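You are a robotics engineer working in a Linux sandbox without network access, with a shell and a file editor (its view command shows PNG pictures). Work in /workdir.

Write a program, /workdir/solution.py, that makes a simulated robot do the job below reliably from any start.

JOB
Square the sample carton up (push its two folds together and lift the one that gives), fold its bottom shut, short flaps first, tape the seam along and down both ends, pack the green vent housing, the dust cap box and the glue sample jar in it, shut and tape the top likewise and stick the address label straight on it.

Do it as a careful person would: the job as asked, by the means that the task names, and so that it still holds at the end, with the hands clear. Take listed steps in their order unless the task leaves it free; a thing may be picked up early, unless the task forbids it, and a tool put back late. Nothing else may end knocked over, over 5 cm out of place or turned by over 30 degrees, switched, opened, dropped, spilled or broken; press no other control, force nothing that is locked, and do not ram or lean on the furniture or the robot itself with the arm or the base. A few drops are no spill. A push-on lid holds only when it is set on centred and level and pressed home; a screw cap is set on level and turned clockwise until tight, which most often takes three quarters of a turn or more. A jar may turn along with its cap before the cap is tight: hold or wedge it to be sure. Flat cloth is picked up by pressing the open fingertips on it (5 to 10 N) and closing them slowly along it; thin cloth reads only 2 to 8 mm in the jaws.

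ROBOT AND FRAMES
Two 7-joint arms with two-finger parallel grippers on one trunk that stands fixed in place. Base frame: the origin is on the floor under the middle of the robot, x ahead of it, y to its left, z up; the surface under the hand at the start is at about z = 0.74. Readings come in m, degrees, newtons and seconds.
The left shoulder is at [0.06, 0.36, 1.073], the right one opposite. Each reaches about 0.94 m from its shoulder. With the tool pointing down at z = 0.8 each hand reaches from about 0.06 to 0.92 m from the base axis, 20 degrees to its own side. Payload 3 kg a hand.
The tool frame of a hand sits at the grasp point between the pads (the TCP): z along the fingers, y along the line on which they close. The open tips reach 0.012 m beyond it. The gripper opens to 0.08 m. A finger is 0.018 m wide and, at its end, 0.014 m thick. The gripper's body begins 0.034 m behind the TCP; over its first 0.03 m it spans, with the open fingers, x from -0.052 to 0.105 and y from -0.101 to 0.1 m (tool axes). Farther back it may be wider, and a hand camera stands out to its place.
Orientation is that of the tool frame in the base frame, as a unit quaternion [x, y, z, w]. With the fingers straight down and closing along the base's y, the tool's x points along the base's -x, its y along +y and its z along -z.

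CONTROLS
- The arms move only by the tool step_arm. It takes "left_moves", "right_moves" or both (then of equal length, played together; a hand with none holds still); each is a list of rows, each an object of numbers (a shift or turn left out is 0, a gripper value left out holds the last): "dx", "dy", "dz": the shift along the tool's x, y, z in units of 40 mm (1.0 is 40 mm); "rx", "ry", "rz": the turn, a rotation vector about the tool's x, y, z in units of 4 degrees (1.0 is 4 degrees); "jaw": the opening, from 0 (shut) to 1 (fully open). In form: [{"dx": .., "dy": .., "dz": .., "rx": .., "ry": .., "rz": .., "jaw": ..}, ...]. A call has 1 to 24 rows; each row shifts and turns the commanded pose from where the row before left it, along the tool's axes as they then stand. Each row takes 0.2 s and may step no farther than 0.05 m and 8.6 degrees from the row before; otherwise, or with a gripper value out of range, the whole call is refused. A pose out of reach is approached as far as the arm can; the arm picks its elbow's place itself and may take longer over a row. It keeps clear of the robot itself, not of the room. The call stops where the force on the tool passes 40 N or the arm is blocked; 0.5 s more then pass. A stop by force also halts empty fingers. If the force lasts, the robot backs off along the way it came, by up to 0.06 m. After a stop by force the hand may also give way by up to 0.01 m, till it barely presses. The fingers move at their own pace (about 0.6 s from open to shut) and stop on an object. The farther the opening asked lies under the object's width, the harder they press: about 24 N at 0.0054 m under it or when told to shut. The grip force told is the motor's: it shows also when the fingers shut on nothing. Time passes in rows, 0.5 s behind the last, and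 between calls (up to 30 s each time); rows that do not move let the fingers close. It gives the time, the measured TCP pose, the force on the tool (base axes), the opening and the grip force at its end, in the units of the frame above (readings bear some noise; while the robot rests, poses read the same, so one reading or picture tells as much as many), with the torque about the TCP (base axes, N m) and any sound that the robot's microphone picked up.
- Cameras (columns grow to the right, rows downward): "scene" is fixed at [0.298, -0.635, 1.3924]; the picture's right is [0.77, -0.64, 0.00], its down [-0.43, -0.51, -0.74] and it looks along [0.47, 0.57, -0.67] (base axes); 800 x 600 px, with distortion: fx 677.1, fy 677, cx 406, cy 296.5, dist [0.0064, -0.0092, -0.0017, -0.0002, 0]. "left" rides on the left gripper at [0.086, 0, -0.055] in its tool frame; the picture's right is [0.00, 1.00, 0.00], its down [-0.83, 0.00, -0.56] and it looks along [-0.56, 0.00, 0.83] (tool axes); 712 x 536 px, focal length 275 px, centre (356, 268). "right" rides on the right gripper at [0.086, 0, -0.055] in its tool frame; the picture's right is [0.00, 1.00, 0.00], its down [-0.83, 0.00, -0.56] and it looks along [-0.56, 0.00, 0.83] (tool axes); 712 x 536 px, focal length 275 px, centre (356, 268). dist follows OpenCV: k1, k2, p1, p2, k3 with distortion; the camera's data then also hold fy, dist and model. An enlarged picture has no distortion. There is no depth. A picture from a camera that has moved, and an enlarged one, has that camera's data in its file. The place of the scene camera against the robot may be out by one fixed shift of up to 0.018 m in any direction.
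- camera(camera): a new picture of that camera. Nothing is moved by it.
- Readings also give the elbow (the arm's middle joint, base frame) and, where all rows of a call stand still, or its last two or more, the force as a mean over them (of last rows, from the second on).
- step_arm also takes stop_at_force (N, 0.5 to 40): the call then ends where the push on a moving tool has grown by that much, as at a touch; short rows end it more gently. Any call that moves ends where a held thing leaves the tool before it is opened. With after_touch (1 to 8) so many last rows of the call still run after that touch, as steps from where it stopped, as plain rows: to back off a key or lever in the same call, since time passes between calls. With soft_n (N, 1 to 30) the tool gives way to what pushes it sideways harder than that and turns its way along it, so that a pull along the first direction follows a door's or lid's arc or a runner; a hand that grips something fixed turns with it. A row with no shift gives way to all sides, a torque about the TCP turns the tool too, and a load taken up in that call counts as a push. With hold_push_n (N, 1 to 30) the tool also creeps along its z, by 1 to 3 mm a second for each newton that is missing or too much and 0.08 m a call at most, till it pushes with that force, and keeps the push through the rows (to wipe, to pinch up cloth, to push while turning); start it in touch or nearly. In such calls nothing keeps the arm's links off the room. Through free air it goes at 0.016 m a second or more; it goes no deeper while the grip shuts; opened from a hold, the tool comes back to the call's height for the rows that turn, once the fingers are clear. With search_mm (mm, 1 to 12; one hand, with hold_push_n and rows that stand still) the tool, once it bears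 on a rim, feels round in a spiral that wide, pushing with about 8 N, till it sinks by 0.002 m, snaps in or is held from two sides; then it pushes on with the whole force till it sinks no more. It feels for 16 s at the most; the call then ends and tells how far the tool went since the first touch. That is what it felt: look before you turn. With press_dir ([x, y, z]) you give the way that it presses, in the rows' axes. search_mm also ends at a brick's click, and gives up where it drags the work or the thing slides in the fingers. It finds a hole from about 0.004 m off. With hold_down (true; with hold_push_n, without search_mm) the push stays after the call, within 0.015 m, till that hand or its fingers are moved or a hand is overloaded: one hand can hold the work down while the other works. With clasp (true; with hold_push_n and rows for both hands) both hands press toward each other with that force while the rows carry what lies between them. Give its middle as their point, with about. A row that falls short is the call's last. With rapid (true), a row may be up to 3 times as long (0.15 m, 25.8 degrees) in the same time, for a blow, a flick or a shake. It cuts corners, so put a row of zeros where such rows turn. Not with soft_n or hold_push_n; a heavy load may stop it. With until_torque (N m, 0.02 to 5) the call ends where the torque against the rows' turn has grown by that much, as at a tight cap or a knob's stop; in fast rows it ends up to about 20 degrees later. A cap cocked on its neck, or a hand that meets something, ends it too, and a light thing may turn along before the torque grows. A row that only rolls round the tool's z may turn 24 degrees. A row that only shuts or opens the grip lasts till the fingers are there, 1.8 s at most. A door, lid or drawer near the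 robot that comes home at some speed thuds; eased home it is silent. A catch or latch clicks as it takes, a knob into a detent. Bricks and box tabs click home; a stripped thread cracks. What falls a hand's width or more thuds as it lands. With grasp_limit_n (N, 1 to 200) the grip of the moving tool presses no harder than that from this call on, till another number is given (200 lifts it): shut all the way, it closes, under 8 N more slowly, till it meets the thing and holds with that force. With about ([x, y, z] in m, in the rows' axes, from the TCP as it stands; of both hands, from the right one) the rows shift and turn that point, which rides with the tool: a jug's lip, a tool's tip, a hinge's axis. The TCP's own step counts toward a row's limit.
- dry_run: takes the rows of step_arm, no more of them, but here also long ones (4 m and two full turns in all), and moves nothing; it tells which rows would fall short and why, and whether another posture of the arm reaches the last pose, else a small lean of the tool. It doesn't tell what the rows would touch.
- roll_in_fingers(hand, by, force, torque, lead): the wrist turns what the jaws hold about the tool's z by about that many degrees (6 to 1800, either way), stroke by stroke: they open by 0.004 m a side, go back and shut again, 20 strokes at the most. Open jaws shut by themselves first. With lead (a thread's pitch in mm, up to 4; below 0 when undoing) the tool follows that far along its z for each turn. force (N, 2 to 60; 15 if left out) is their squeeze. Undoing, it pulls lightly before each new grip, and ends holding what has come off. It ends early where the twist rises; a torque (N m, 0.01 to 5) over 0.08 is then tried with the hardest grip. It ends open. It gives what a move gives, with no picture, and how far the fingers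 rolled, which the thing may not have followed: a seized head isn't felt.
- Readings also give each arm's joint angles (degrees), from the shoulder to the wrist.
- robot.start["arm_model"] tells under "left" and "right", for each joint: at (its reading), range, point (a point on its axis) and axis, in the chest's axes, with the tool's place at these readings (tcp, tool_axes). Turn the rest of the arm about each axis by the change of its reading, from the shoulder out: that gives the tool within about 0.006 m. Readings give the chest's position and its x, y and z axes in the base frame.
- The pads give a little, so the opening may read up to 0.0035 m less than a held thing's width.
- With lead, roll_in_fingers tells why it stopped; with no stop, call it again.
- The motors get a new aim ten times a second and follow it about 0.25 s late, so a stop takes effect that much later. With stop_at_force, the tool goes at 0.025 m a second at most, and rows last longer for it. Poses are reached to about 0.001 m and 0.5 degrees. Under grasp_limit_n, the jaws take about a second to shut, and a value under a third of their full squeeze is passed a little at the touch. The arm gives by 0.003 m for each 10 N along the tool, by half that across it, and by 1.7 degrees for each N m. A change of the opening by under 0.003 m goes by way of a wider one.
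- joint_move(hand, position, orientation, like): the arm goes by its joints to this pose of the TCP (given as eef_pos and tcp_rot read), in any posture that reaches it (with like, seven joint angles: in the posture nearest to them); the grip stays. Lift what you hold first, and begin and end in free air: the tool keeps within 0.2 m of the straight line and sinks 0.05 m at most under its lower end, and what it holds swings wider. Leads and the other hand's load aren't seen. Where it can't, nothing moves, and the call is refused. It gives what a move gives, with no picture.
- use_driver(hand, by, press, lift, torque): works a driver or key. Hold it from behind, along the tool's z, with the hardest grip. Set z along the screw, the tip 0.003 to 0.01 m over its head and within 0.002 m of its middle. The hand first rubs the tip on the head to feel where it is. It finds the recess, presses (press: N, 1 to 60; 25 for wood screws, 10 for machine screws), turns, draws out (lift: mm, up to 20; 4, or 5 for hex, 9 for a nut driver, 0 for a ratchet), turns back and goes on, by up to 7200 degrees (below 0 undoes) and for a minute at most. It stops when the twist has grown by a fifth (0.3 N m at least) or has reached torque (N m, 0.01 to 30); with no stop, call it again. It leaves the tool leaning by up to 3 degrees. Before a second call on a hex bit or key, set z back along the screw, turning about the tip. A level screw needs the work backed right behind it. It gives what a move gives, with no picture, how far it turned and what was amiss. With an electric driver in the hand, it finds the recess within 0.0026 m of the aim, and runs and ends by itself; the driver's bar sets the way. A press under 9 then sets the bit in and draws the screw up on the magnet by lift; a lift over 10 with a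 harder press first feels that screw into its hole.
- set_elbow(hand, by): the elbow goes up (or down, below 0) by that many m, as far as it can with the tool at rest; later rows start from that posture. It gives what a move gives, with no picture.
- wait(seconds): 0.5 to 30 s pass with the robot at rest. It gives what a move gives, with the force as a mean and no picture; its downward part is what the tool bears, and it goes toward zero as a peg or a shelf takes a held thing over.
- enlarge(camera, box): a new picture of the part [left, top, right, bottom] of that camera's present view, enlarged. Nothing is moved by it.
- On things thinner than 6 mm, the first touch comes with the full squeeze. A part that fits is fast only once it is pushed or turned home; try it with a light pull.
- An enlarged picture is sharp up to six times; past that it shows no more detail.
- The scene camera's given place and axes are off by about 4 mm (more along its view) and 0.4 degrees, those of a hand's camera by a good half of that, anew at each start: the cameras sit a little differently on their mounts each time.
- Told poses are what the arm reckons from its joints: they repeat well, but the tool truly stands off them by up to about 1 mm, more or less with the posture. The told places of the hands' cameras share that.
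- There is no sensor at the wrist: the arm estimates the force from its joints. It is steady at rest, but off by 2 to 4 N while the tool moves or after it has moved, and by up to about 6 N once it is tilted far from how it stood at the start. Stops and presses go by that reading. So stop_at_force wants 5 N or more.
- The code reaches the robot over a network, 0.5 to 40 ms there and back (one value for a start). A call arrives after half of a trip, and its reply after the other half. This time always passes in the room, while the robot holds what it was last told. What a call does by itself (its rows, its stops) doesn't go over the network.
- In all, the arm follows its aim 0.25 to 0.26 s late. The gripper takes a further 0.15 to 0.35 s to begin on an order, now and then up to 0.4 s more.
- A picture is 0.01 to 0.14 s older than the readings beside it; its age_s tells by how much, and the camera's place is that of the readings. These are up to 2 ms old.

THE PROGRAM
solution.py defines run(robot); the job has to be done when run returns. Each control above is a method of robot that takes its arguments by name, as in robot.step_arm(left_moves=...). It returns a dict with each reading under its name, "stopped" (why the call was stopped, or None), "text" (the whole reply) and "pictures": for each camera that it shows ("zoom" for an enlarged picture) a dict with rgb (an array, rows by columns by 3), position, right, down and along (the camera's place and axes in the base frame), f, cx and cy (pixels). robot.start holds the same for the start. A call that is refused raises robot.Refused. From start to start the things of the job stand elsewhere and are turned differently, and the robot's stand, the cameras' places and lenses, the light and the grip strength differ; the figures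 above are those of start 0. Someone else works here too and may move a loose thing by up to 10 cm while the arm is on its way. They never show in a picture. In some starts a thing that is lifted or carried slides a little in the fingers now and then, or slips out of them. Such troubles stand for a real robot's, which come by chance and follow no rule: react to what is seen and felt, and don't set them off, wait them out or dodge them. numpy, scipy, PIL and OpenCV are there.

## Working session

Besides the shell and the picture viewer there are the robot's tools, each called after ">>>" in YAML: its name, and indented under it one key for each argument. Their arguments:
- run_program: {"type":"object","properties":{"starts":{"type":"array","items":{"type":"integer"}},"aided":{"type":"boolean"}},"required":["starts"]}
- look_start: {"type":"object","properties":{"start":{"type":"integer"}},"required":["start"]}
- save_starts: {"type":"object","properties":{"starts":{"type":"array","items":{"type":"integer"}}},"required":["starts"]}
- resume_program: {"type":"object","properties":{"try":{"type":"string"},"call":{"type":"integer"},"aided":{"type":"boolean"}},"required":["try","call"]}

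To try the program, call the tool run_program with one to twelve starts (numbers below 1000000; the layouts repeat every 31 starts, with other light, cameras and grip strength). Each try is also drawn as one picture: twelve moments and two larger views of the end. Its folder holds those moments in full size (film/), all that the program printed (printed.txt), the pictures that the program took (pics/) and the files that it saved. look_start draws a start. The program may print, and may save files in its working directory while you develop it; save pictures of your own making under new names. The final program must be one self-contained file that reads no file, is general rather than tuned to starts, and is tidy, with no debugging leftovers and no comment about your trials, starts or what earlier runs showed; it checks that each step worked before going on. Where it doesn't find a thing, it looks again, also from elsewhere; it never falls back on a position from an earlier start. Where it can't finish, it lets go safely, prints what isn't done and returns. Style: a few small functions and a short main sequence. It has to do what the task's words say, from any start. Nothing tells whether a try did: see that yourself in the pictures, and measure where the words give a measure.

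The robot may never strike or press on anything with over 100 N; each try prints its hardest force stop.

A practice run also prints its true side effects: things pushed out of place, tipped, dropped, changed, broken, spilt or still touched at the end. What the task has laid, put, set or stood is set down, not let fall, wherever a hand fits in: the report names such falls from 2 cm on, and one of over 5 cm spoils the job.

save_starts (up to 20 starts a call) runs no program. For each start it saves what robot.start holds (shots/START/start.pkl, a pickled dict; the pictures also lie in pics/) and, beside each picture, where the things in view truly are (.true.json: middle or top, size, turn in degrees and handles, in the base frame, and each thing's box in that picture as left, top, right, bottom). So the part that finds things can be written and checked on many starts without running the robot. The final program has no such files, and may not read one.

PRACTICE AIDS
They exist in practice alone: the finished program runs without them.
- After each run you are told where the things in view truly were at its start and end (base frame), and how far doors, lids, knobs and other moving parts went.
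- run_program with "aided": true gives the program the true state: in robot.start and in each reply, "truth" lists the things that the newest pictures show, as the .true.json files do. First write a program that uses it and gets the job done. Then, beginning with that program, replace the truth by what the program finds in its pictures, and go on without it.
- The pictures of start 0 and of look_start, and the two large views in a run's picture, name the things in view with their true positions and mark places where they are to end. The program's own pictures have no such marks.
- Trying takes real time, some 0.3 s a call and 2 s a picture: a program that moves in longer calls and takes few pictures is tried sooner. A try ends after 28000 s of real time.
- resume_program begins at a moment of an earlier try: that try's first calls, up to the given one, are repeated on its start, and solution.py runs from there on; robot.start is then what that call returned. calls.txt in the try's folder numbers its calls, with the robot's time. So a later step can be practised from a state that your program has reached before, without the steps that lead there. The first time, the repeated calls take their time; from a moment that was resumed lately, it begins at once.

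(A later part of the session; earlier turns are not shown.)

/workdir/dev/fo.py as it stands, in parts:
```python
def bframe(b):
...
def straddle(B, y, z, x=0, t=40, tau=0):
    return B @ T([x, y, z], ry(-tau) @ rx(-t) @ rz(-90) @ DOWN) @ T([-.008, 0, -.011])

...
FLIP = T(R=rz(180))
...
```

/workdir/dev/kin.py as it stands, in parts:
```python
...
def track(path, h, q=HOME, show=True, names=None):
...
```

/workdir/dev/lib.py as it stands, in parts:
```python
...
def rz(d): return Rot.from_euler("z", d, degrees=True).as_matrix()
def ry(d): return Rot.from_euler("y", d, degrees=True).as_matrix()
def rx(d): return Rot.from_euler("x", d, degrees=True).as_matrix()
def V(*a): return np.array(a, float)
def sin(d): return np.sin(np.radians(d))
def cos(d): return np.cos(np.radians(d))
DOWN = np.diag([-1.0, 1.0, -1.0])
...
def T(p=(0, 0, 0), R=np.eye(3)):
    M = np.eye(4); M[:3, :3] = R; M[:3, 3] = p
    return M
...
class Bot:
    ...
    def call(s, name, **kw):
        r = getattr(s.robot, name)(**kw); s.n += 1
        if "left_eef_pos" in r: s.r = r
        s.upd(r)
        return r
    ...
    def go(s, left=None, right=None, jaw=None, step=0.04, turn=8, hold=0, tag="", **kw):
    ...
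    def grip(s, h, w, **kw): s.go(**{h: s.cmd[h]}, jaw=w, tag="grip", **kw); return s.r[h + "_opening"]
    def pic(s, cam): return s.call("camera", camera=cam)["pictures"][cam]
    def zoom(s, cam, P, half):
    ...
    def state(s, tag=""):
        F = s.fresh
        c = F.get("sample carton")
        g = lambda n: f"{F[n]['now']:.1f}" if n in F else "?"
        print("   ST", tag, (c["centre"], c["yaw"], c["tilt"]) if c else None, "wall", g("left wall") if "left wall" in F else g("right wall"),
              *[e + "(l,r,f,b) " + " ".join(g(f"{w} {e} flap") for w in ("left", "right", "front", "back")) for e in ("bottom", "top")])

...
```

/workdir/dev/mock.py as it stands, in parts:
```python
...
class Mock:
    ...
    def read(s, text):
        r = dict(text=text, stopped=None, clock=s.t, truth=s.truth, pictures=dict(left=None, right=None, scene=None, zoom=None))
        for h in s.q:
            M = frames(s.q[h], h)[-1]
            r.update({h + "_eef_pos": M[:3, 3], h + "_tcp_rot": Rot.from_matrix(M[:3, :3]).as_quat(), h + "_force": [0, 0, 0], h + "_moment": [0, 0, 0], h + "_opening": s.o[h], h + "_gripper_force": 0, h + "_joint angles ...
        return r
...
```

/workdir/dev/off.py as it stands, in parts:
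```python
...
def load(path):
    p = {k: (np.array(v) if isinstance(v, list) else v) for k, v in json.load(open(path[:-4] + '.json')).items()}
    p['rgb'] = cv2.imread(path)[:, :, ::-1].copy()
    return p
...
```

>>> resume_program:
  try: "038_start17"
  call: 78
  aided: true

```text
start 17: the program ran to its end; ended at 269 s after 54 calls; force stops 0; side effects: none; picture: runs/040_start17/film.png
truly, at the start (base frame, m): sample carton middle [0.687, -0.195, 0.742], turned -98.0 degrees; green vent housing middle [0.57, 0.078, 0.755], turned -88.0 degrees; sample carton inside top [0.643, -0.189, 0.823], turned -98.0 degrees; dust cap box middle [0.677, 0.145, 0.758], turned -1.0 degrees; glue sample jar middle [0.888, -0.111, 0.762], turned -27.0 degrees; address label middle [0.89, 0.084, 0.815], turned -110.0 degrees; sample carton back bottom flap middle [0.574, -0.341, 0.751], turned to 0.0 degrees (shut 90.0, open 0.0); sample carton right bottom flap middle [0.573, -0.381, 0.745], turned to -0.0 degrees (shut 90.0, open 0.0); sample carton back wall middle [0.665, -0.353, 0.751], turned to 178.0 degrees (shut 90.0, open 0.0); sample carton right wall middle [0.659, -0.393, 0.745], turned to 2.0 degrees (shut 90.0, open 0.0); sample carton front bottom flap middle [0.597, -0.182, 0.742], turned to 0.0 degrees (shut 90.0, open 0.0); sample carton left bottom flap middle [0.606, -0.143, 0.748], turned to 0.0 degrees (shut 90.0, open 0.0); sample carton back top flap middle [0.755, -0.366, 0.751], turned to 0.0 degrees (shut 90.0, open 0.0); sample carton right top flap middle [0.746, -0.405, 0.745], turned to -0.0 degrees (shut 90.0, open 0.0); sample carton left wall middle [0.693, -0.155, 0.748], turned to 2.0 degrees (shut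 90.0, open 0.0); sample carton front top flap middle [0.778, -0.208, 0.742], turned to 0.0 degrees (shut 90.0, open 0.0)
truly, at the end (base frame, m): sample carton middle [0.648, -0.238, 0.871], turned -21.0 degrees; green vent housing middle [0.57, 0.078, 0.755], turned -88.0 degrees; sample carton inside top [0.678, -0.162, 0.916], turned -21.0 degrees; dust cap box middle [0.677, 0.145, 0.758], turned -1.0 degrees; glue sample jar middle [0.888, -0.111, 0.762], turned -27.0 degrees; address label middle [0.89, 0.084, 0.815], turned -110.0 degrees; sample carton front bottom flap middle [0.652, -0.229, 0.962], turned to 13.1 degrees (shut 90.0, open 0.0); sample carton back bottom flap middle [0.711, -0.096, 0.962], turned to 12.5 degrees (shut 90.0, open 0.0); sample carton right bottom flap middle [0.757, -0.191, 0.915], turned to 94.0 degrees (shut 90.0, open 0.0); sample carton left bottom flap middle [0.605, -0.134, 0.92], turned to 88.0 degrees (shut 90.0, open 0.0); sample carton right wall middle [0.795, -0.208, 0.871], turned to 87.7 degrees (shut 90.0, open 0.0); sample carton left wall middle [0.568, -0.118, 0.871], turned to 87.7 degrees (shut 90.0, open 0.0); sample carton back wall middle [0.714, -0.088, 0.871], turned to 92.3 degrees (shut 90.0, open 0.0); sample carton right top flap middle [0.795, -0.208, 0.784], turned to -0.0 degrees (shut 90.0, open 0.0); sample carton front top flap middle [0.649, -0.237, 0.78], turned to 0.9 degrees (shut 90.0, open 0.0); sample carton left top flap middle [0.568, -0.118, 0.784], turned to -0.0 degrees (shut 90.0, open 0.0)
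truly, parts that move: sample carton back bottom flap turns from 90 (shut) to 0 (open) degrees: 0 at the start, 0 to 29.5 on the way, 12.5 at the end; sample carton right bottom flap turns from 90 (shut) to 0 (open) degrees: -0 at the start, -0 to 154.6 on the way, 94 at the end; sample carton back wall turns from 90 (shut) to 0 (open) degrees: 178 at the start, 89.8 to 178 on the way, 92.3 at the end; sample carton right wall turns from 90 (shut) to 0 (open) degrees: 2 at the start, 2 to 90.2 on the way, 87.7 at the end; sample carton front bottom flap turns from 90 (shut) to 0 (open) degrees: 0 at the start, 0 to 31 on the way, 13.1 at the end; sample carton left bottom flap turns from 90 (shut) to 0 (open) degrees: 0 at the start, 0 to 144.7 on the way, 88 at the end; sample carton back top flap turns from 90 (shut) to 0 (open) degrees: 0 at the start, 0 to 1.4 on the way, 1.1 at the end; sample carton right top flap turns from 90 (shut) to 0 (open) degrees: -0 at the start, -0 to -0 on the way, -0 at the end
```

```bash
cd /workdir && ./pr 250 | grep -E 'ST|long|rror' | sed -E 's/top\(.*//; s/\(\[.*90\)//; s/ q\[[^]]*\]//'
```

```text
 ST held  wall 88.4 bottom(l,r,f,b) 137.2 130.1 0.0 0.0 
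 ST rest  wall 88.3 bottom(l,r,f,b) 82.7 78.6 0.0 0.0 
#12 170s long l [732 -46 964] e[ 7 14 0] a1.1 F[ 8 24 5] o0.0773
#12 170s long r [ 644 -276 965] e[ 0 -11 1] a0.6 F[-11 -22 8] o0.0773
 ST long  wall 89.5 bottom(l,r,f,b) 82.6 79.6 17.6 12.8 
 ST back  wall 89.7 bottom(l,r,f,b) 82.6 78.6 4.3 1.2 
 ST held  wall 89.0 bottom(l,r,f,b) 134.9 143.3 4.3 1.2 
 ST rest  wall 89.1 bottom(l,r,f,b) 82.7 86.8 4.3 1.2 
#25 202s long l [726 -54 963] e[ 3 7 -1] a0.6 F[ 4 12 4] o0.0787
#25 202s long r [ 640 -271 964] e[ 1 -5 0] a0.6 F[ -2 -11 4] o0.0784
 ST long  wall 90.0 bottom(l,r,f,b) 83.9 86.8 26.8 25.9 
 ST back  wall 90.2 bottom(l,r,f,b) 82.7 86.8 9.5 9.2 
 ST held  wall 89.3 bottom(l,r,f,b) 144.5 140.6 9.5 9.1 
 ST rest  wall 89.2 bottom(l,r,f,b) 87.8 86.8 9.5 9.1 
#38 233s long l [729 -58 962] e[ 2 4 -2] a0.7 F[1 9 3] o0.0792
#38 233s long r [ 643 -270 962] e[ 1 -4 -1] a0.4 F[ -3 -10 2] o0.0787
 ST long  wall 89.0 bottom(l,r,f,b) 87.7 86.8 29.7 29.5 
 ST back  wall 89.0 bottom(l,r,f,b) 87.7 86.8 11.6 11.6 
 ST held  wall 87.6 bottom(l,r,f,b) 144.7 154.6 11.6 11.6 
 ST rest  wall 87.6 bottom(l,r,f,b) 88.0 94.1 11.6 11.6 
#51 265s long l [723 -55 962] e[ 2 4 -2] a0.6 F[2 9 2] o0.0792
#51 265s long r [ 641 -268 962] e[ 1 -3 -2] a0.5 F[-4 -9 2] o0.0787
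 ST long  wall 87.7 bottom(l,r,f,b) 88.3 94.0 31.0 29.2 
 ST back  wall 87.7 bottom(l,r,f,b) 88.0 94.0 13.1 12.5 
```

```bash
cd /workdir; cat > dev/lay.py <<'EOF'
import json, glob
def layout(n):
    d = {}
    for f in glob.glob(f'/workdir/shots/{n}/pics/*.true.json'):
        j = json.load(open(f))
        for t in (j if isinstance(j, list) else j['things']): d[t['name']] = t
    return d
EOF
python3 - <<'EOF'
exec(open('/workdir/dev/lay.py').read())
import numpy as np, cv2
ims=[]
for n in range(31):
    d=layout(n); im=np.full((170,330,3),255,np.uint8); S=230
    px=lambda p:(int((.55-p[1])*S),int((1.15-p[0])*S))
    def rect(c,sz,yaw,col,off=(0,0)):
        a=np.radians(yaw); R=np.array([[np.cos(a),-np.sin(a)],[np.sin(a),np.cos(a)]])
        P=[np.array(c[:2])+R@(np.array([i*sz[0]/2,j*sz[1]/2])+off) for i,j in((1,1),(1,-1),(-1,-1),(-1,1))]
        cv2.polylines(im,[np.array([px(p) for p in P])],True,col,1)
    cv2.line(im,px((.54,1)),px((.54,-1)),(0,0,0))
    c=d['sample carton']; rect(c['centre'],(.4,.26),c['yaw'],(0,100,180),(.08,0))
    for k,col in(('green vent housing',(0,180,0)),('dust cap box',(200,0,200)),('glue sample jar',(0,0,0)),('address label',(255,0,0)),('red tape gun',(0,0,255))):
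        if k in d: rect(d[k]['centre'],d[k]['size'],d[k]['yaw'],col)
    if 'address label' in d: l=d['address label']; rect(l['centre'],(.12,.118),l['yaw'],(90,90,90),(0,.026))
    rect((.68,-.16),(.166,.246),69,(200,200,200))
    cv2.putText(im,str(n),(3,14),0,.5,(0,0,0)); cv2.rectangle(im,(0,0),(329,169),(0,0,0)); ims.append(im)
ims+= [ims[0]*0]*4
cv2.imwrite('/workdir/v/m.png',np.vstack([np.hstack(ims[i:i+5]) for i in range(0,35,5)]))
print(sorted([(tuple(np.round(layout(n)['address label']['centre'][1::-1],2).tolist()),n) for n in range(31) if 'address label' in layout(n)]))
EOF
```

```text
Traceback (most recent call last):
  File "<stdin>", line 12, in <module>
KeyError: 'sample carton'
```

View /workdir/v/m.png

```text
The path /workdir/v/m.png does not exist. Please provide a valid path.
```

```bash
cd /workdir && cat >> dev/lay.py <<'EOF'
def flat(d):
    import numpy as np
    if 'sample carton' in d: return d['sample carton']['centre'], d['sample carton']['yaw']
    i = d['sample carton inside']; a = np.radians(i['yaw'] + 90)
    return [i['top'][0] + .0445 * np.cos(a), i['top'][1] + .0445 * np.sin(a), .742], i['yaw']
EOF
python3 - <<'EOF'
exec(open('/workdir/dev/lay.py').read())
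import numpy as np, cv2
ims=[]
for n in range(31):
    d=layout(n); im=np.full((170,330,3),255,np.uint8); S=230
    px=lambda p:(int((.55-p[1])*S),int((1.15-p[0])*S))
    def rect(c,sz,yaw,col,off=(0,0)):
        a=np.radians(yaw); R=np.array([[np.cos(a),-np.sin(a)],[np.sin(a),np.cos(a)]])
        P=[np.array(c[:2])+R@(np.array([i*sz[0]/2,j*sz[1]/2])+off) for i,j in((1,1),(1,-1),(-1,-1),(-1,1))]
        cv2.polylines(im,[np.array([px(p) for p in P])],True,col,1)
    cv2.line(im,px((.54,1)),px((.54,-1)),(0,0,0))
    try: c,y=flat(d); rect(c,(.4,.26),y,(0,100,180),(.08,0))
    except KeyError: pass
    for k,col in(('green vent housing',(0,180,0)),('dust cap box',(200,0,200)),('glue sample jar',(0,0,0)),('address label',(255,0,0)),('red tape gun',(0,0,255))):
        if k in d: rect(d[k]['centre'],d[k]['size'],d[k]['yaw'],col)
    if 'address label' in d: l=d['address label']; rect(l['centre'],(.12,.118),l['yaw'],(90,90,90),(0,.026))
    rect((.68,-.16),(.166,.246),69,(200,200,200))
    cv2.putText(im,str(n),(3,14),0,.5,(0,0,0)); cv2.rectangle(im,(0,0),(329,169),(0,0,0)); ims.append(im)
ims+= [ims[0]*0]*4
cv2.imwrite('/workdir/v/m.png',np.vstack([np.hstack(ims[i:i+5]) for i in range(0,35,5)]))
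print(sorted([(tuple(np.round(layout(n)['address label']['centre'][1::-1],2).tolist()),n) for n in range(31) if 'address label' in layout(n)]))
EOF
```

```text
[((-0.04, 0.86), 11), ((-0.04, 0.86), 13), ((-0.04, 0.88), 16), ((-0.01, 0.89), 2), ((-0.01, 0.89), 15), ((0.01, 0.86), 12), ((0.01, 0.86), 19), ((0.04, 0.82), 9), ((0.05, 0.79), 20), ((0.06, 0.86), 4), ((0.06, 0.86), 6), ((0.06, 0.86), 18), ((0.06, 0.86), 24), ((0.06, 0.86), 25), ((0.06, 0.86), 29), ((0.06, 0.92), 3), ((0.07, 0.86), 26), ((0.07, 0.89), 1), ((0.08, 0.88), 21), ((0.08, 0.89), 17), ((0.09, 0.89), 23), ((0.1, 0.88), 30), ((0.11, 0.86), 10), ((0.11, 0.91), 7), ((0.12, 0.87), 27), ((0.12, 0.88), 22), ((0.16, 0.89), 0), ((0.18, 0.77), 8), ((0.18, 0.87), 5), ((0.18, 0.89), 28), ((0.2, 0.86), 14)]
```

View /workdir/v/m.png

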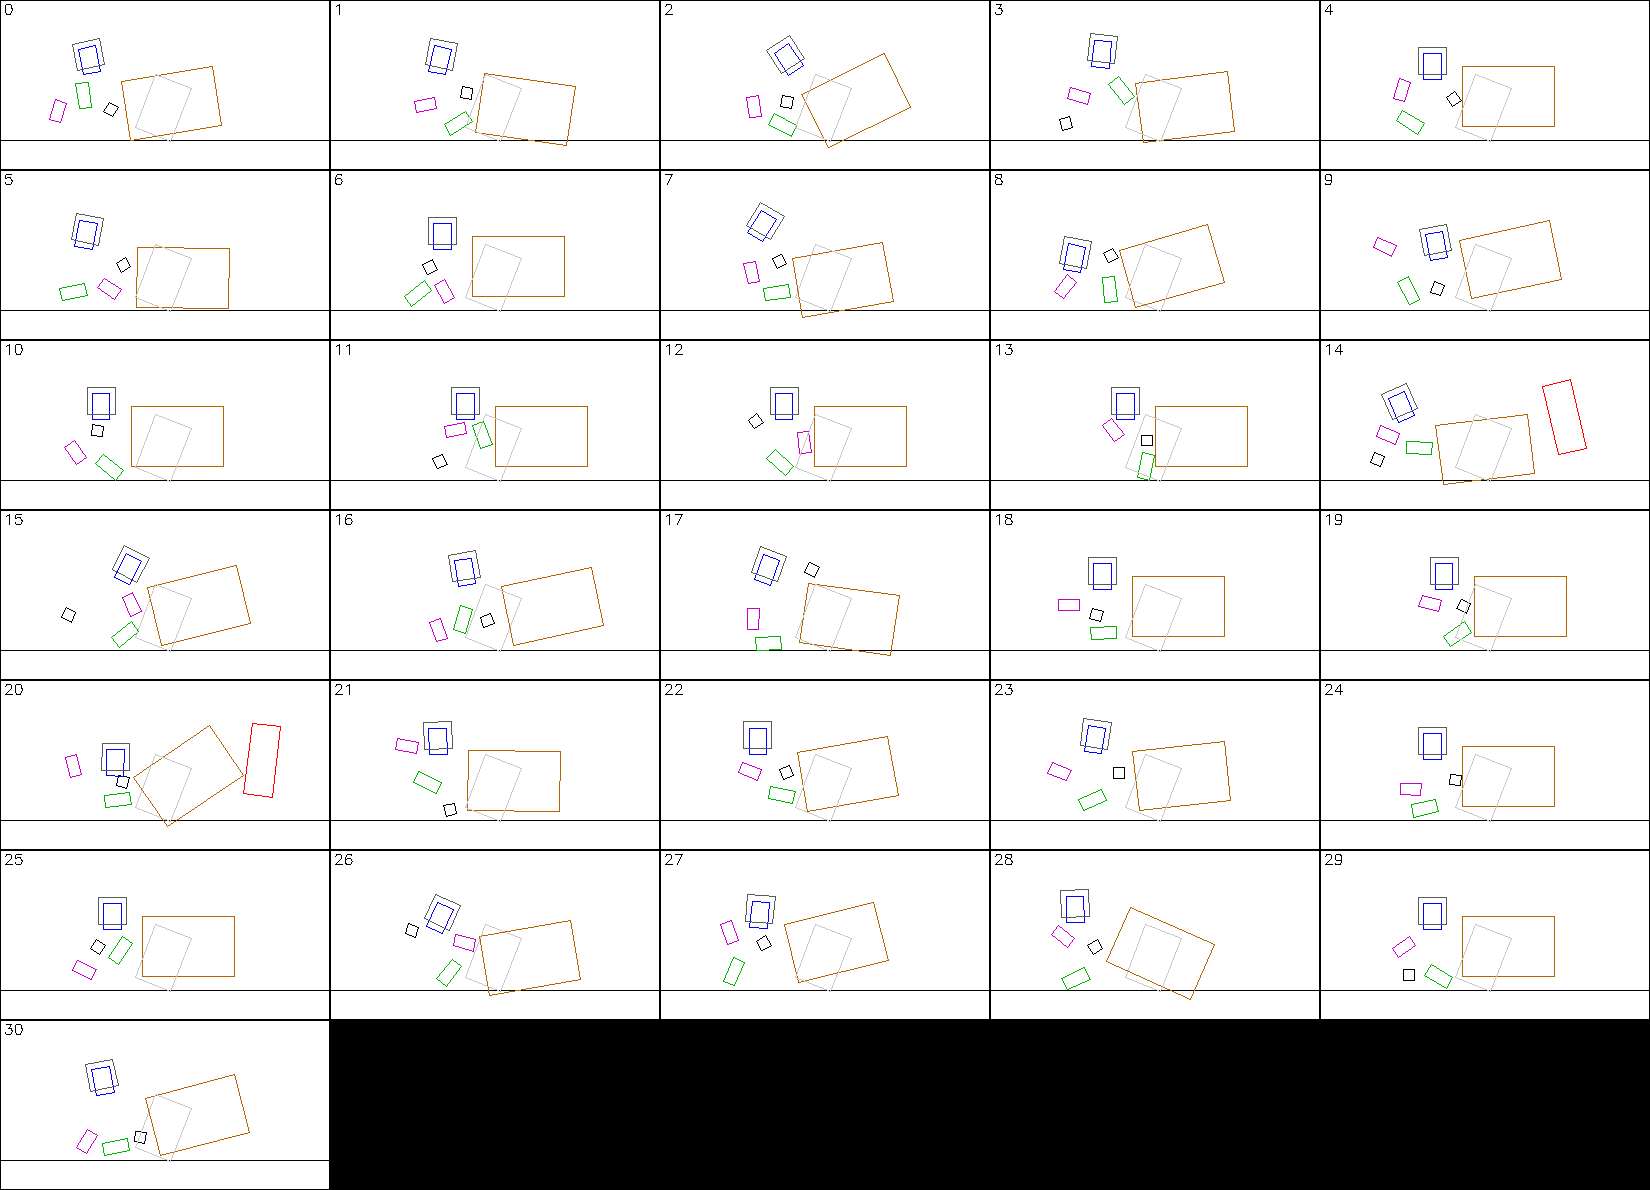

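```bash
cd /workdir && cat >> dev/fo.py <<'EOF'

def flip(b, B, way=1):
    def both(z, half, t, th, y=0):
        M = B @ T([0, y, z], rz(-90))
        f = lambda s: M @ T(R=ry(th)) @ T([0, s * half, 0], rx(-s * t) @ rz(-s * 90) @ DOWN) @ T([0, 0, -.012 - .009 * abs(np.tan(np.radians(90 - t)) if abs(90 - t) < 45 else 1)])
        return dict(left=f(1), right=f(-1))
    path = lambda P: {h: [p[h] for p in P] for h in ("left", "right")}
    b.go(**both(.26, .15, 20, 0), jaw=.05)
    b.go(**path([both(.19, .12, 70, 0), both(.131, .10, 75, 0)]))
    b.go(**both(.131, .078, 75, 0), step=.005, hold=1, tag="clasp"); b.state()
    b.go(**path([both(.2, .078, 90, 0)] + [both(.2, .078, 90, way * a) for a in range(0, 181, 6)]), step=.02, tag="roll"); b.state()
    b.go(**path([both(.1, .078, 115, way * 180), both(.065, .078, 115, way * 180)]), step=.02)
    b.go(**both(.052, .078, 115, way * 180), step=.005, hold=1, tag="down"); b.state()
    b.go(**both(.054, .11, 115, way * 180), step=.01); b.state()
    b.go(**path([both(.26, .13, 90, way * 180)] + [both(.26, .13, 90 - a / 2.5, way * (180 - a)) for a in range(0, 181, 10)]), tag="back")
EOF
cat > /tmp/t.py <<'EOF'
exec(open('/workdir/dev/mock.py').read()); exec(open('/workdir/dev/fo.py').read())
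B=T([.68,-.19,.74],rz(68.6)); bframe=lambda b:B; Bot.state=lambda s:0
for way in (1,-1):
    b=Bot(Mock(dict(left=[straddle(B,.09,.25,0,30)],right=[T([.68, -.42, 1.0], rz(70)@DOWN)])))
    flip(b,B,way); print()
EOF
python3 /tmp/t.py | tr -s ' ' | sed -E 's/ e\[[^]]*\]//; s/F\[0 0 0\]//'
```

```text
#1 3s l [ 737 -44 1020] a0.0  o0.05 q[ 10 56 34 49 -8 77 -80] 
#1 3s r [ 623 -336 1020] a0.0  o0.05 q[-12 3 10 125 25 48 -87] 
#2 5s l [722 -84 875] a0.0  o0.05 q[ 0 80 46 50 31 70 -111] 
#2 5s r [ 638 -296 875] a0.0  o0.05 q[ -23 31 13 122 88 66 -151] 
#3 7s clasp l [ 714 -104 875] a0.0  o0.05 q[ 6 77 37 49 42 70 -113] 
#3 7s clasp r [ 646 -276 875] a0.0  o0.05 q[ -23 32 16 121 90 64 -151] 
#4 12s roll l [ 713 -106 940] a0.0  o0.05 q[11 73 22 49 70 83 -4] 
#4 12s roll r [ 647 -274 940] a0.0  o0.05 q[-33 30 23 122 92 76 -38] 
#5 15s roll l [ 713 -106 940] a0.0  o0.05 q[12 72 19 49 73 84 62] 
#5 15s roll r [ 647 -274 940] a0.0  o0.05 q[-34 31 25 122 92 75 28] 
#6 17s l [ 714 -104 812] a0.0  o0.05 q[20 78 8 42 61 74 64] 
#6 17s r [ 646 -276 812] a0.0  o0.05 q[-24 38 20 118 85 51 29] 
#7 18s down l [ 714 -104 799] a0.0  o0.05 q[20 81 9 39 60 74 64] 
#7 18s down r [ 646 -276 799] a0.0  o0.05 q[-24 40 20 118 85 50 27] 
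#8 19s l [725 -74 801] a0.0  o0.05 q[17 81 9 39 59 76 63] 
#8 19s r [ 635 -306 801] a0.0  o0.05 q[-26 39 19 119 83 53 27] 
#9 25s back l [638 -28 999] a5.7  o0.05 q[ -5 92 82 37 3 109 -5] !!left err 112 marg 2
#9 25s back r [ 637 -329 1000] a0.0  o0.05 q[-36 41 23 95 57 104 -44] !!left err 112 marg 2
#10 29s back l [ 730 -63 1020] a0.0  o0.05 q[ 15 56 29 47 -6 78 -79] !!left err 131 marg 5
#10 29s back r [ 630 -317 1020] a0.0  o0.05 q[-20 5 21 123 21 47 -81] !!left err 131 marg 5

#1 3s l [ 737 -44 1020] a0.0  o0.05 q[ 10 56 34 49 -8 77 -80] 
#1 3s r [ 623 -336 1020] a0.0  o0.05 q[-12 3 10 125 25 48 -87] 
#2 5s l [722 -84 875] a0.0  o0.05 q[ 0 80 46 50 31 70 -111] 
#2 5s r [ 638 -296 875] a0.0  o0.05 q[ -23 31 13 122 88 66 -151] 
#3 7s clasp l [ 714 -104 875] a0.0  o0.05 q[ 6 77 37 49 42 70 -113] 
#3 7s clasp r [ 646 -276 875] a0.0  o0.05 q[ -23 32 16 121 90 64 -151] 
#4 12s roll l [ 713 -106 940] a8.2  o0.05 q[ -8 94 77 52 10 67 -209] !!left err 46 marg 0 !!right err 200 marg 0
#4 12s roll r [ 631 -272 908] a21.9  o0.05 q[ 62 87 -75 130 164 135 -209] !!left err 46 marg 0 !!right err 200 marg 0
#5 15s roll l [ 670 -119 1165] a30.7  o0.05 q[ -17 99 112 79 -46 54 -209] !!left err 279 marg 0 !!right err 495 marg 0
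#5 15s roll r [ 558 -284 821] a90.2  o0.05 q[ 81 99 -72 146 164 121 -209] !!left err 279 marg 0 !!right err 495 marg 0
#6 17s l [ 737 -98 1007] a38.6  o0.05 q[ -13 99 103 65 -54 60 -209] !!left err 281 marg 0 !!right err 470 marg 0
#6 17s r [ 645 -222 905] a76.9  o0.05 q[ 67 99 -84 125 164 134 -209] !!left err 281 marg 0 !!right err 470 marg 0
#7 18s down l [ 740 -97 1002] a39.1  o0.05 q[ -13 99 102 64 -54 60 -209] !!left err 289 marg 0 !!right err 422 marg 0
#7 18s down r [ 645 -216 897] a77.6  o0.05 q[ 68 99 -83 124 164 133 -209] !!left err 289 marg 0 !!right err 422 marg 0
#8 19s l [ 752 -66 1001] a40.4  o0.05 q[ -16 99 102 65 -54 62 -209] !!left err 292 marg 0 !!right err 429 marg 0
#8 19s r [ 638 -247 908] a78.5  o0.05 q[ 64 99 -84 125 164 138 -209] !!left err 292 marg 0 !!right err 429 marg 0
#9 25s back l [ 723 -51 1000] a0.0  o0.05 q[ -32 97 88 100 0 7 -188] !!left err 281 marg 0 !!right err 472 marg 0
#9 25s back r [ 615 -318 993] a2.9  o0.05 q[ 81 59 -82 151 164 96 -209] !!left err 281 marg 0 !!right err 472 marg 0
#10 29s back l [ 730 -63 1020] a0.0  o0.05 q[ 17 55 24 47 -2 78 -80] !!left err 0 marg 5 !!right err 0 marg 1
#10 29s back r [ 630 -317 1020] a0.0  o0.05 q[ 78 38 -89 119 61 71 -106] !!left err 0 marg 5 !!right err 0 marg 1
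```

```bash
cd /workdir && python3 - <<'EOF'
s=open('/workdir/dev/fo.py').read()
i=s.index("    b.go(**path([both(.26, .13, 90")
s=s[:i]+'''    b.go(**path([both(.24, .12, 90, 180 - a) for a in range(0, 181, 15)] + [both(.26, .14, 20, 0)]), tag="back")

def flap_pull(B, side, hz, a, r, tilt):
    half = .12 if side % 180 else .08
    return B @ T(R=rz(side - 90)) @ T([0, half - r * sin(a), hz + r * cos(a)], rx(-tilt) @ DOWN) @ T([0, np.interp(a + tilt, [-100, -80], [.054, .04]), -.012])
'''
open('/workdir/dev/fo.py','w').write(s)
EOF
cat > dev/e2.py <<'EOF'

def run(robot):
    b = Bot(robot)
    b.pic("scene"); b.pic("right")
    B = bframe(b)
    b.go(left=T([.62, -.02, 1.04], rz(-60) @ DOWN), right=T([.72, -.33, 1.04], rz(90) @ DOWN))
    flip(b, B)
    b.pic("left"); b.pic("right"); b.pic("scene")
    B = bframe(b); hl = .103; up = T([0, 0, .06])
    side = lambda a, r=.06: {h: flap_pull(B, s, hl, a, r, np.interp(a, [-60, 0], [0, 12])) @ F for h, s, F in (("left", 0, np.eye(4)), ("right", 180, FLIP))}
    path = lambda f, aa: {h: [f(a)[h] for a in aa] for h in ("left", "right")}
    lift = lambda d: {h: up @ M for h, M in d.items()}
    b.go(**lift(side(12)), jaw=.08); b.go(**side(12))
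    for a0, a1 in ((0, -30), (-30, -60), (-60, -90)):
        b.go(**path(side, np.linspace(a0, a1, 6)), hold=2, tag="flare"); b.state()
    b.call("wait", seconds=7)
    b.go(**path(side, np.linspace(-90, -20, 8))); b.go(**lift(side(-20))); b.state()
    b.pic("left"); b.pic("right"); b.pic("scene")
EOF
./mk dev/fo.py dev/e2.py
```

```text
(no output)
```

>>> resume_program:
  try: "037_start17"
  call: 163
  aided: true

```text
start 17: the program ran to its end; ended at 295 s after 27 calls; force stops 0; side effects: none; picture: runs/041_start17/film.png
truly, at the start (base frame, m): sample carton middle [0.687, -0.195, 0.742], turned -98.0 degrees; green vent housing middle [0.57, 0.078, 0.755], turned -88.0 degrees; sample carton inside top [0.643, -0.189, 0.823], turned -98.0 degrees; dust cap box middle [0.677, 0.145, 0.758], turned -1.0 degrees; glue sample jar middle [0.888, -0.111, 0.762], turned -27.0 degrees; address label middle [0.89, 0.084, 0.815], turned -110.0 degrees; sample carton back bottom flap middle [0.574, -0.341, 0.751], turned to 0.0 degrees (shut 90.0, open 0.0); sample carton right bottom flap middle [0.573, -0.381, 0.745], turned to -0.0 degrees (shut 90.0, open 0.0); sample carton back wall middle [0.665, -0.353, 0.751], turned to 178.0 degrees (shut 90.0, open 0.0); sample carton right wall middle [0.659, -0.393, 0.745], turned to 2.0 degrees (shut 90.0, open 0.0); sample carton front bottom flap middle [0.597, -0.182, 0.742], turned to 0.0 degrees (shut 90.0, open 0.0); sample carton left bottom flap middle [0.606, -0.143, 0.748], turned to 0.0 degrees (shut 90.0, open 0.0); sample carton back top flap middle [0.755, -0.366, 0.751], turned to 0.0 degrees (shut 90.0, open 0.0); sample carton right top flap middle [0.746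, -0.405, 0.745], turned to -0.0 degrees (shut 90.0, open 0.0); sample carton left wall middle [0.693, -0.155, 0.748], turned to 2.0 degrees (shut 90.0, open 0.0); sample carton front top flap middle [0.778, -0.208, 0.742], turned to 0.0 degrees (shut 90.0, open 0.0)
truly, at the end (base frame, m): sample carton middle [0.651, -0.238, 0.792], turned 159.0 degrees; green vent housing middle [0.57, 0.078, 0.755], turned -88.0 degrees; sample carton inside top [0.68, -0.162, 0.748], turned 159.0 degrees; dust cap box middle [0.677, 0.145, 0.758], turned -1.0 degrees; glue sample jar middle [0.888, -0.111, 0.762], turned -27.0 degrees; address label middle [0.89, 0.084, 0.815], turned -110.0 degrees; sample carton back top flap middle [0.717, -0.054, 0.868], turned to -51.8 degrees (shut 90.0, open 0.0); sample carton front top flap middle [0.639, -0.268, 0.868], turned to -52.1 degrees (shut 90.0, open 0.0); sample carton back wall middle [0.706, -0.084, 0.792], turned to 91.2 degrees (shut 90.0, open 0.0); sample carton right top flap middle [0.564, -0.118, 0.88], turned to -0.0 degrees (shut 90.0, open 0.0); sample carton left top flap middle [0.792, -0.204, 0.88], turned to 0.0 degrees (shut 90.0, open 0.0); sample carton back bottom flap middle [0.692, -0.122, 0.742], turned to 90.4 degrees (shut 90.0, open 0.0); sample carton front bottom flap middle [0.665, -0.2, 0.742], turned to 90.3 degrees (shut 90.0, open 0.0); sample carton right wall middle [0.565, -0.118, 0.792], turned to 88.8 degrees (shut 90.0, open 0.0); sample carton left wall middle [0.792, -0.204, 0.792], turned to 88.8 degrees (shut 90.0, open 0.0); sample carton right bottom flap middle [0.603, -0.131, 0.748], turned to 92.8 degrees (shut 90.0, open 0.0)
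truly, parts that move: sample carton back bottom flap turns from 90 (shut) to 0 (open) degrees: 0 at the start, 0 to 90.6 on the way, 90.4 at the end; sample carton right bottom flap turns from 90 (shut) to 0 (open) degrees: -0 at the start, -0 to 96.6 on the way, 92.8 at the end; sample carton back wall turns from 90 (shut) to 0 (open) degrees: 178 at the start, 91.2 to 178 on the way, 91.2 at the end; sample carton right wall turns from 90 (shut) to 0 (open) degrees: 2 at the start, 2 to 88.8 on the way, 88.8 at the end; sample carton front bottom flap turns from 90 (shut) to 0 (open) degrees: 0 at the start, 0 to 90.4 on the way, 90.3 at the end; sample carton left bottom flap turns from 90 (shut) to 0 (open) degrees: 0 at the start, 0 to 94 on the way, 92.5 at the end; sample carton back top flap turns from 90 (shut) to 0 (open) degrees: 0 at the start, -88.9 to 0.6 on the way, -51.8 at the end; sample carton right top flap turns from 90 (shut) to 0 (open) degrees: -0 at the start, -0 to -0 on the way, -0 at the end
```

```bash
cd /workdir && ./pr 200 | sed -E 's/ q\[[^]]*\]//' | tail -48; ./mo 3 520 -3
```

```text
runs/041_start17
 B [ 0.68 -0.162 0.871] 69.3
#3 247s l [ 620 -20 1040] e[0 0 0] a0.5 F[-2 -1 0] o0.0801
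#3 247s r [ 718 -330 1040] e[-2 0 0] a0.7 F[-2 0 -3] o0.0798
#4 249s l [ 735 -15 1018] e[ 0 0 -2] a0.4 F[-1 2 -1] o0.0501
#4 249s r [ 623 -309 1020] e[-1 0 0] a0.5 F[-1 1 0] o0.0498
#5 251s l [719 -56 874] e[-2 0 -1] a0.4 F[-5 3 1] o0.0501
#5 251s r [ 639 -267 875] e[-1 1 0] a0.4 F[ 1 -2 0] o0.0498
#6 253s clasp l [715 -69 874] e[ 3 7 -1] a0.4 F[ 0 14 0] o0.0501
#6 253s clasp r [ 646 -252 874] e[-1 -4 0] a0.3 F[ -5 -12 -1] o0.0501
 ST ([0.651, -0.238, 0.871], -20.0, 90) wall 88.8 bottom(l,r,f,b) 94.0 96.6 90.4 90.6 top(l,r,f,b) -0.0 -0.0 0.3 0.5
#7 258s roll l [714 -71 938] e[ 2 6 -2] a0.5 F[-1 12 0] o0.0501
#7 258s roll r [ 647 -251 939] e[-2 -5 -1] a0.7 F[ -3 -11 0] o0.0498
#8 261s roll l [714 -72 938] e[ 3 6 -2] a0.5 F[ 0 14 2] o0.0501
#8 261s roll r [ 647 -252 938] e[-1 -5 -1] a0.3 F[ -5 -12 -3] o0.0498
 ST ([0.652, -0.239, 0.938], 159.0, 90) wall 88.8 bottom(l,r,f,b) 92.8 95.0 90.4 90.5 top(l,r,f,b) 0.0 -0.0 0.3 0.5
#9 263s l [715 -69 812] e[2 6 0] a0.5 F[ 1 13 1] o0.0501
#9 263s r [ 646 -254 812] e[-1 -5 0] a0.5 F[ -4 -10 -1] o0.0501
#10 264s down l [715 -69 799] e[2 6 0] a0.2 F[ 0 12 2] o0.0501
#10 264s down r [ 646 -253 799] e[-1 -4 0] a0.6 F[ -5 -11 0] o0.0498
 ST ([0.653, -0.239, 0.792], 159.0, 90) wall 88.8 bottom(l,r,f,b) 92.6 94.3 90.4 90.5 top(l,r,f,b) 0.0 -0.0 0.3 0.5
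#11 266s l [722 -46 800] e[-2 0 -1] a0.4 F[-3 2 1] o0.0501
#11 266s r [ 635 -277 801] e[-1 1 0] a0.4 F[ 0 0 -2] o0.0498
 ST ([0.651, -0.239, 0.792], 159.0, 90) wall 88.8 bottom(l,r,f,b) 92.5 94.2 90.4 90.5 top(l,r,f,b) 0.0 -0.0 0.3 0.5
#12 271s back l [726 -39 980] e[-1 0 0] a0.1 F[-7 2 2] o0.0501
#12 271s back r [ 633 -285 980] e[0 1 0] a0.4 F[ 1 0 -1] o0.0498
#13 274s back l [ 732 -24 1019] e[ 0 1 -1] a0.7 F[-1 2 -2] o0.0501
#13 274s back r [ 626 -299 1020] e[-2 1 1] a0.4 F[-1 1 -1] o0.0498
 B [ 0.679 -0.1615 0.792 ] 69.1
#17 277s l [717 -59 964] e[-1 0 -1] a0.6 F[-1 2 -2] o0.0801
#17 277s r [ 639 -263 965] e[-1 1 0] a0.6 F[-1 -1 -1] o0.0798
#18 278s l [717 -60 904] e[-1 0 -1] a0.5 F[-1 0 -1] o0.0801
#18 278s r [ 639 -262 906] e[-1 1 0] a0.4 F[ 1 1 -2] o0.0798
#19 280s flare l [730 -24 903] e[-3 -3 1] a0.4 F[-3 -8 2] o0.0801
#19 280s flare r [ 625 -299 905] e[0 3 2] a0.8 F[2 5 2] o0.0801
 ST ([0.651, -0.239, 0.792], 159.0, 90) wall 88.8 bottom(l,r,f,b) ? ? ? ? top(l,r,f,b) 0.0 -0.0 -25.8 -25.3
#20 283s flare l [739 -2 888] e[-1 -1 3] a0.7 F[-7 -4 8] o0.0801
#20 283s flare r [ 617 -321 888] e[0 1 3] a0.7 F[0 2 3] o0.0801
 ST ([0.651, -0.239, 0.792], 159.0, 90) wall 88.8 bottom(l,r,f,b) ? ? ? ? top(l,r,f,b) 0.0 -0.0 -57.4 -56.5
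#21 285s flare l [744 12 857] e[-2 -1 2] a0.7 F[-3 -5 5] o0.0801
#21 285s flare r [ 612 -334 857] e[0 3 2] a0.7 F[1 4 2] o0.0801
 ST ([0.651, -0.239, 0.792], 159.0, 90) wall 88.8 bottom(l,r,f,b) ? ? ? ? top(l,r,f,b) 0.0 -0.0 -89.3 -88.6
#23 294s l [729 -29 904] e[-1 0 -1] a0.4 F[-1 1 -1] o0.0801
#23 294s r [ 628 -293 906] e[0 1 0] a0.3 F[ 2 0 -1] o0.0798
#24 295s l [729 -29 965] e[-1 0 -1] a0.4 F[-1 1 -1] o0.0801
#24 295s r [ 627 -293 966] e[-1 1 1] a0.3 F[ 0 0 -1] o0.0798
 ST ([0.651, -0.238, 0.792], 159.0, 90) wall 88.8 bottom(l,r,f,b) ? ? ? ? top(l,r,f,b) 0.0 -0.0 -52.1 -51.8
```

View /workdir/v/m.jpg

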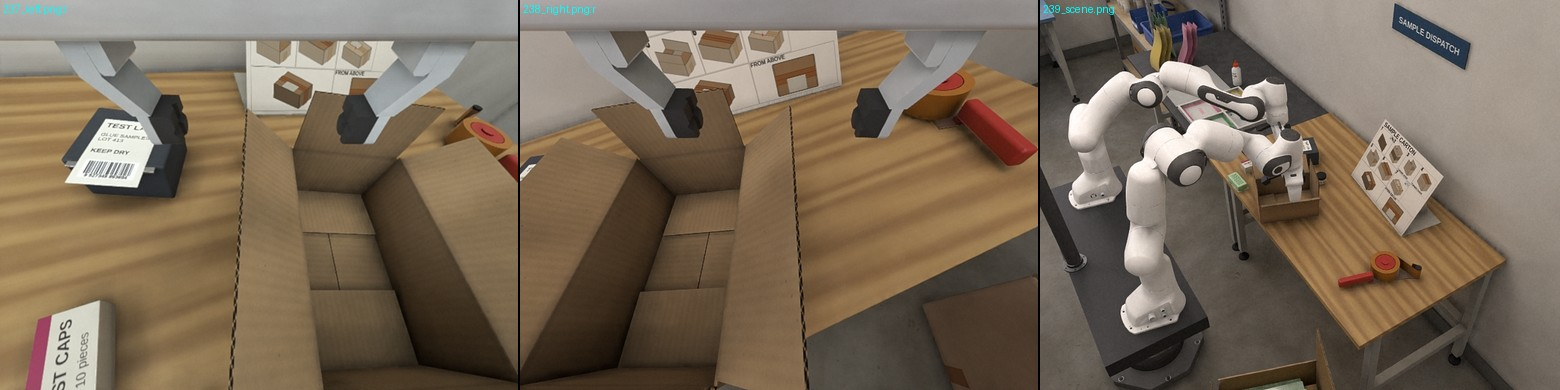

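```bash
cd /workdir; cat >> dev/fo.py <<'EOF'

def inside(B, y, z, sigma, tau=28, x=-.018):
    # camera toward -x of the carton, top of the hand leaning to +x and toward the middle
    return B @ T([x, y, z], rx(sigma) @ ry(tau) @ DOWN)
EOF
cat > /tmp/t.py <<'EOF'
exec(open('/workdir/dev/mock.py').read()); exec(open('/workdir/dev/fo.py').read())
for B in (T([.68,-.162,.74],rz(69)),T([.66,-.17,.74],rz(69)),T([.66,-.17,.74],rz(64))):
  for h in ("left","right"):
    print(h); P=[T([.62,.1,.95],rz(30)@DOWN),inside(B,0,.26,0),inside(B,0,.1,0),inside(B,.028,.04,15),inside(B,-.028,.04,-15)]
    track(P,h)
EOF
python3 /tmp/t.py | cut -c1-70 | grep -v '^0'
```

```text
left
1 err 0 marg 19 [36 56 -1 46 30 72 97] elbow [0.31 0.18 1.18] wrist [ 
2 err 0 marg 23 [39 67 -6 50 38 61 88] elbow [0.32 0.16 1.12] wrist [ 
3 err 9 marg -7 [ 35  87  -1  20  32  81 101] elbow [0.32 0.18 1.01] w
4 err 433 marg -7 [ 24  99 -18  20  43  95 116] elbow [0.34 0.26 0.95]
right
1 err 0 marg 54 [ 17  32   7  82 -23  87 -39] elbow [ 0.28 -0.28  1.3 
2 err 0 marg 55 [ 17  44   6  87 -26  72 -34] elbow [ 0.32 -0.27  1.24
3 err 0 marg 46 [ 15  53   9  79 -18  79 -42] elbow [ 0.35 -0.27  1.2 
4 err 0 marg 48 [ 23  49  -2  89 -35  57 -20] elbow [ 0.33 -0.25  1.22
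left
1 err 0 marg 23 [38 51 -1 55 30 68 96] elbow [0.3  0.18 1.21] wrist [ 
2 err 0 marg 26 [42 63 -7 57 40 58 87] elbow [0.3  0.16 1.14] wrist [ 
3 err 0 marg 9 [39 78 -6 36 39 76 97] elbow [0.32 0.16 1.06] wrist [ 0
4 err 0 marg 22 [44 70 -7 57 47 39 74] elbow [0.3  0.14 1.11] wrist [ 
right
1 err 0 marg 55 [ 16  28   8  89 -23  85 -39] elbow [ 0.27 -0.29  1.31
2 err 0 marg 59 [ 17  40   6  93 -26  69 -33] elbow [ 0.31 -0.28  1.26
3 err 0 marg 50 [ 14  49   9  86 -18  75 -41] elbow [ 0.34 -0.28  1.22
4 err 0 marg 52 [ 23  46  -2  95 -36  55 -19] elbow [ 0.32 -0.25  1.23
left
1 err 0 marg 23 [37 54  0 50 29 73 93] elbow [0.3  0.18 1.19] wrist [ 
2 err 0 marg 26 [40 65 -5 53 37 61 84] elbow [0.31 0.16 1.13] wrist [ 
3 err 3 marg -1 [36 84 -1 26 32 81 96] elbow [0.32 0.17 1.03] wrist [ 
4 err 0 marg 16 [41 70 -3 55 43 41 71] elbow [0.31 0.15 1.1 ] wrist [ 
right
1 err 0 marg 55 [ 16  29   7  87 -21  87 -35] elbow [ 0.27 -0.29  1.31
2 err 0 marg 58 [ 17  41   6  92 -24  71 -30] elbow [ 0.32 -0.27  1.26
3 err 0 marg 49 [ 14  50   9  85 -16  77 -38] elbow [ 0.34 -0.28  1.21
4 err 0 marg 51 [ 23  47  -2  94 -33  57 -16] elbow [ 0.32 -0.25  1.23
```

```bash
cd /workdir; cat > dev/e2.py <<'EOF'

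def tab(L, x, z=0, t=35):
    # label frame: x from the free end toward the feeder; jaws close nearly vertically
    return L @ T([x, 0, z], ry(-(90 - t)) @ rz(-90) @ DOWN)

def run(robot):
    b = Bot(robot)
    l = b.T["address label"]; print(l)
    L = T(l["centre"], rz(l["yaw"] + 90))
    def st(): print("   L", [{k: v for k, v in t.items() if k != "box"} for n, t in b.fresh.items() if "label" in n])
    b.go(left=T([.66, .1, .95], rz(-80) @ DOWN), right=L @ T([-.09, -.13, .1], rz(90) @ rx(25) @ DOWN))
    b.go(right=L @ T([-.09, -.12, .015], rz(80) @ rx(25) @ ry(-20) @ DOWN))
    b.pic("right"); b.zoom("right", (L @ V(-.04, 0, 0, 1))[:3], .07); st()
    b.go(left=[tab(L, -.12, .06), tab(L, -.09, .01)], jaw=.04); b.pic("left")
    b.go(left=tab(L, -.052, 0), step=.005, hold=2); b.zoom("right", (L @ V(-.04, 0, 0, 1))[:3], .07); b.pic("left"); st()
    b.grip("left", 0); b.zoom("right", (L @ V(-.04, 0, 0, 1))[:3], .07); b.pic("left"); st()
EOF
cat > /tmp/t.py <<'EOF'
exec(open('/workdir/dev/mock.py').read()); exec(open('/workdir/dev/lay.py').read()); exec(open('/workdir/dev/e2.py').read())
Bot.zoom=lambda *a:0
run(Mock(dict(left=[T([.6,.28,1.02],DOWN)],right=[T([.66,-.22,1.06],DOWN)]),layout(30).values()))
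EOF
python3 /tmp/t.py | tr -s ' ' | sed -E 's/ e\[[^]]*\]//; s/F\[0 0 0\]//' | grep '#'; ./mk dev/fo.py dev/e2.py
```

```text
#1 3s l [660 100 950] a0.0  o0.08 q[ 11 26 14 102 -8 53 -52] !!right err 101 marg 1
#1 3s r [731 -82 908] a5.5  o0.08 q[ 18 65 9 38 -3 97 -75] !!right err 101 marg 1
#2 4s r [753 -61 831] a3.7  o0.08 q[ 10 73 20 38 5 84 -69] !!right err 95 marg 11
#4 7s l [797 85 825] a0.0  o0.04 q[ 47 59 -36 84 -78 8 34] 
#6 9s l [834 92 815] a0.0  o0.04 q[ 35 62 -25 74 -78 13 26] 
#8 10s grip l [834 92 815] a0.0  o0.0 q[ 35 62 -24 74 -79 13 26] 
```

```bash
cd /workdir && python3 - <<'EOF'
s=open('/workdir/dev/e2.py').read()
s=s.replace("right=L @ T([-.09, -.13, .1], rz(90) @ rx(25) @ DOWN))","right=T([.74, -.18, .95], rz(70) @ ry(-35) @ DOWN))")
s=s.replace("L @ T([-.09, -.12, .015], rz(80) @ rx(25) @ ry(-20) @ DOWN)","L @ T([-.075, -.085, .05], rz(68) @ ry(-55) @ DOWN)")
open('/workdir/dev/e2.py','w').write(s)
EOF
python3 /tmp/t.py | tr -s ' ' | sed -E 's/ e\[[^]]*\]//; s/F\[0 0 0\]//' | grep '#'; ./mk dev/fo.py dev/e2.py
```

```text
#1 2s l [660 100 950] a0.0  o0.08 q[ 11 26 14 102 -8 53 -52] 
#1 2s r [ 740 -180 950] a0.0  o0.08 q[-11 31 25 104 32 35 -86] 
#2 4s r [828 4 865] a0.0  o0.08 q[ 2 69 32 59 35 38 -95] 
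#4 6s l [797 85 825] a0.0  o0.04 q[ 47 59 -36 84 -78 8 34] 
#6 9s l [834 92 815] a0.0  o0.04 q[ 35 62 -25 74 -78 13 26] 
#8 10s grip l [834 92 815] a0.0  o0.0 q[ 35 62 -24 74 -79 13 26] 
```

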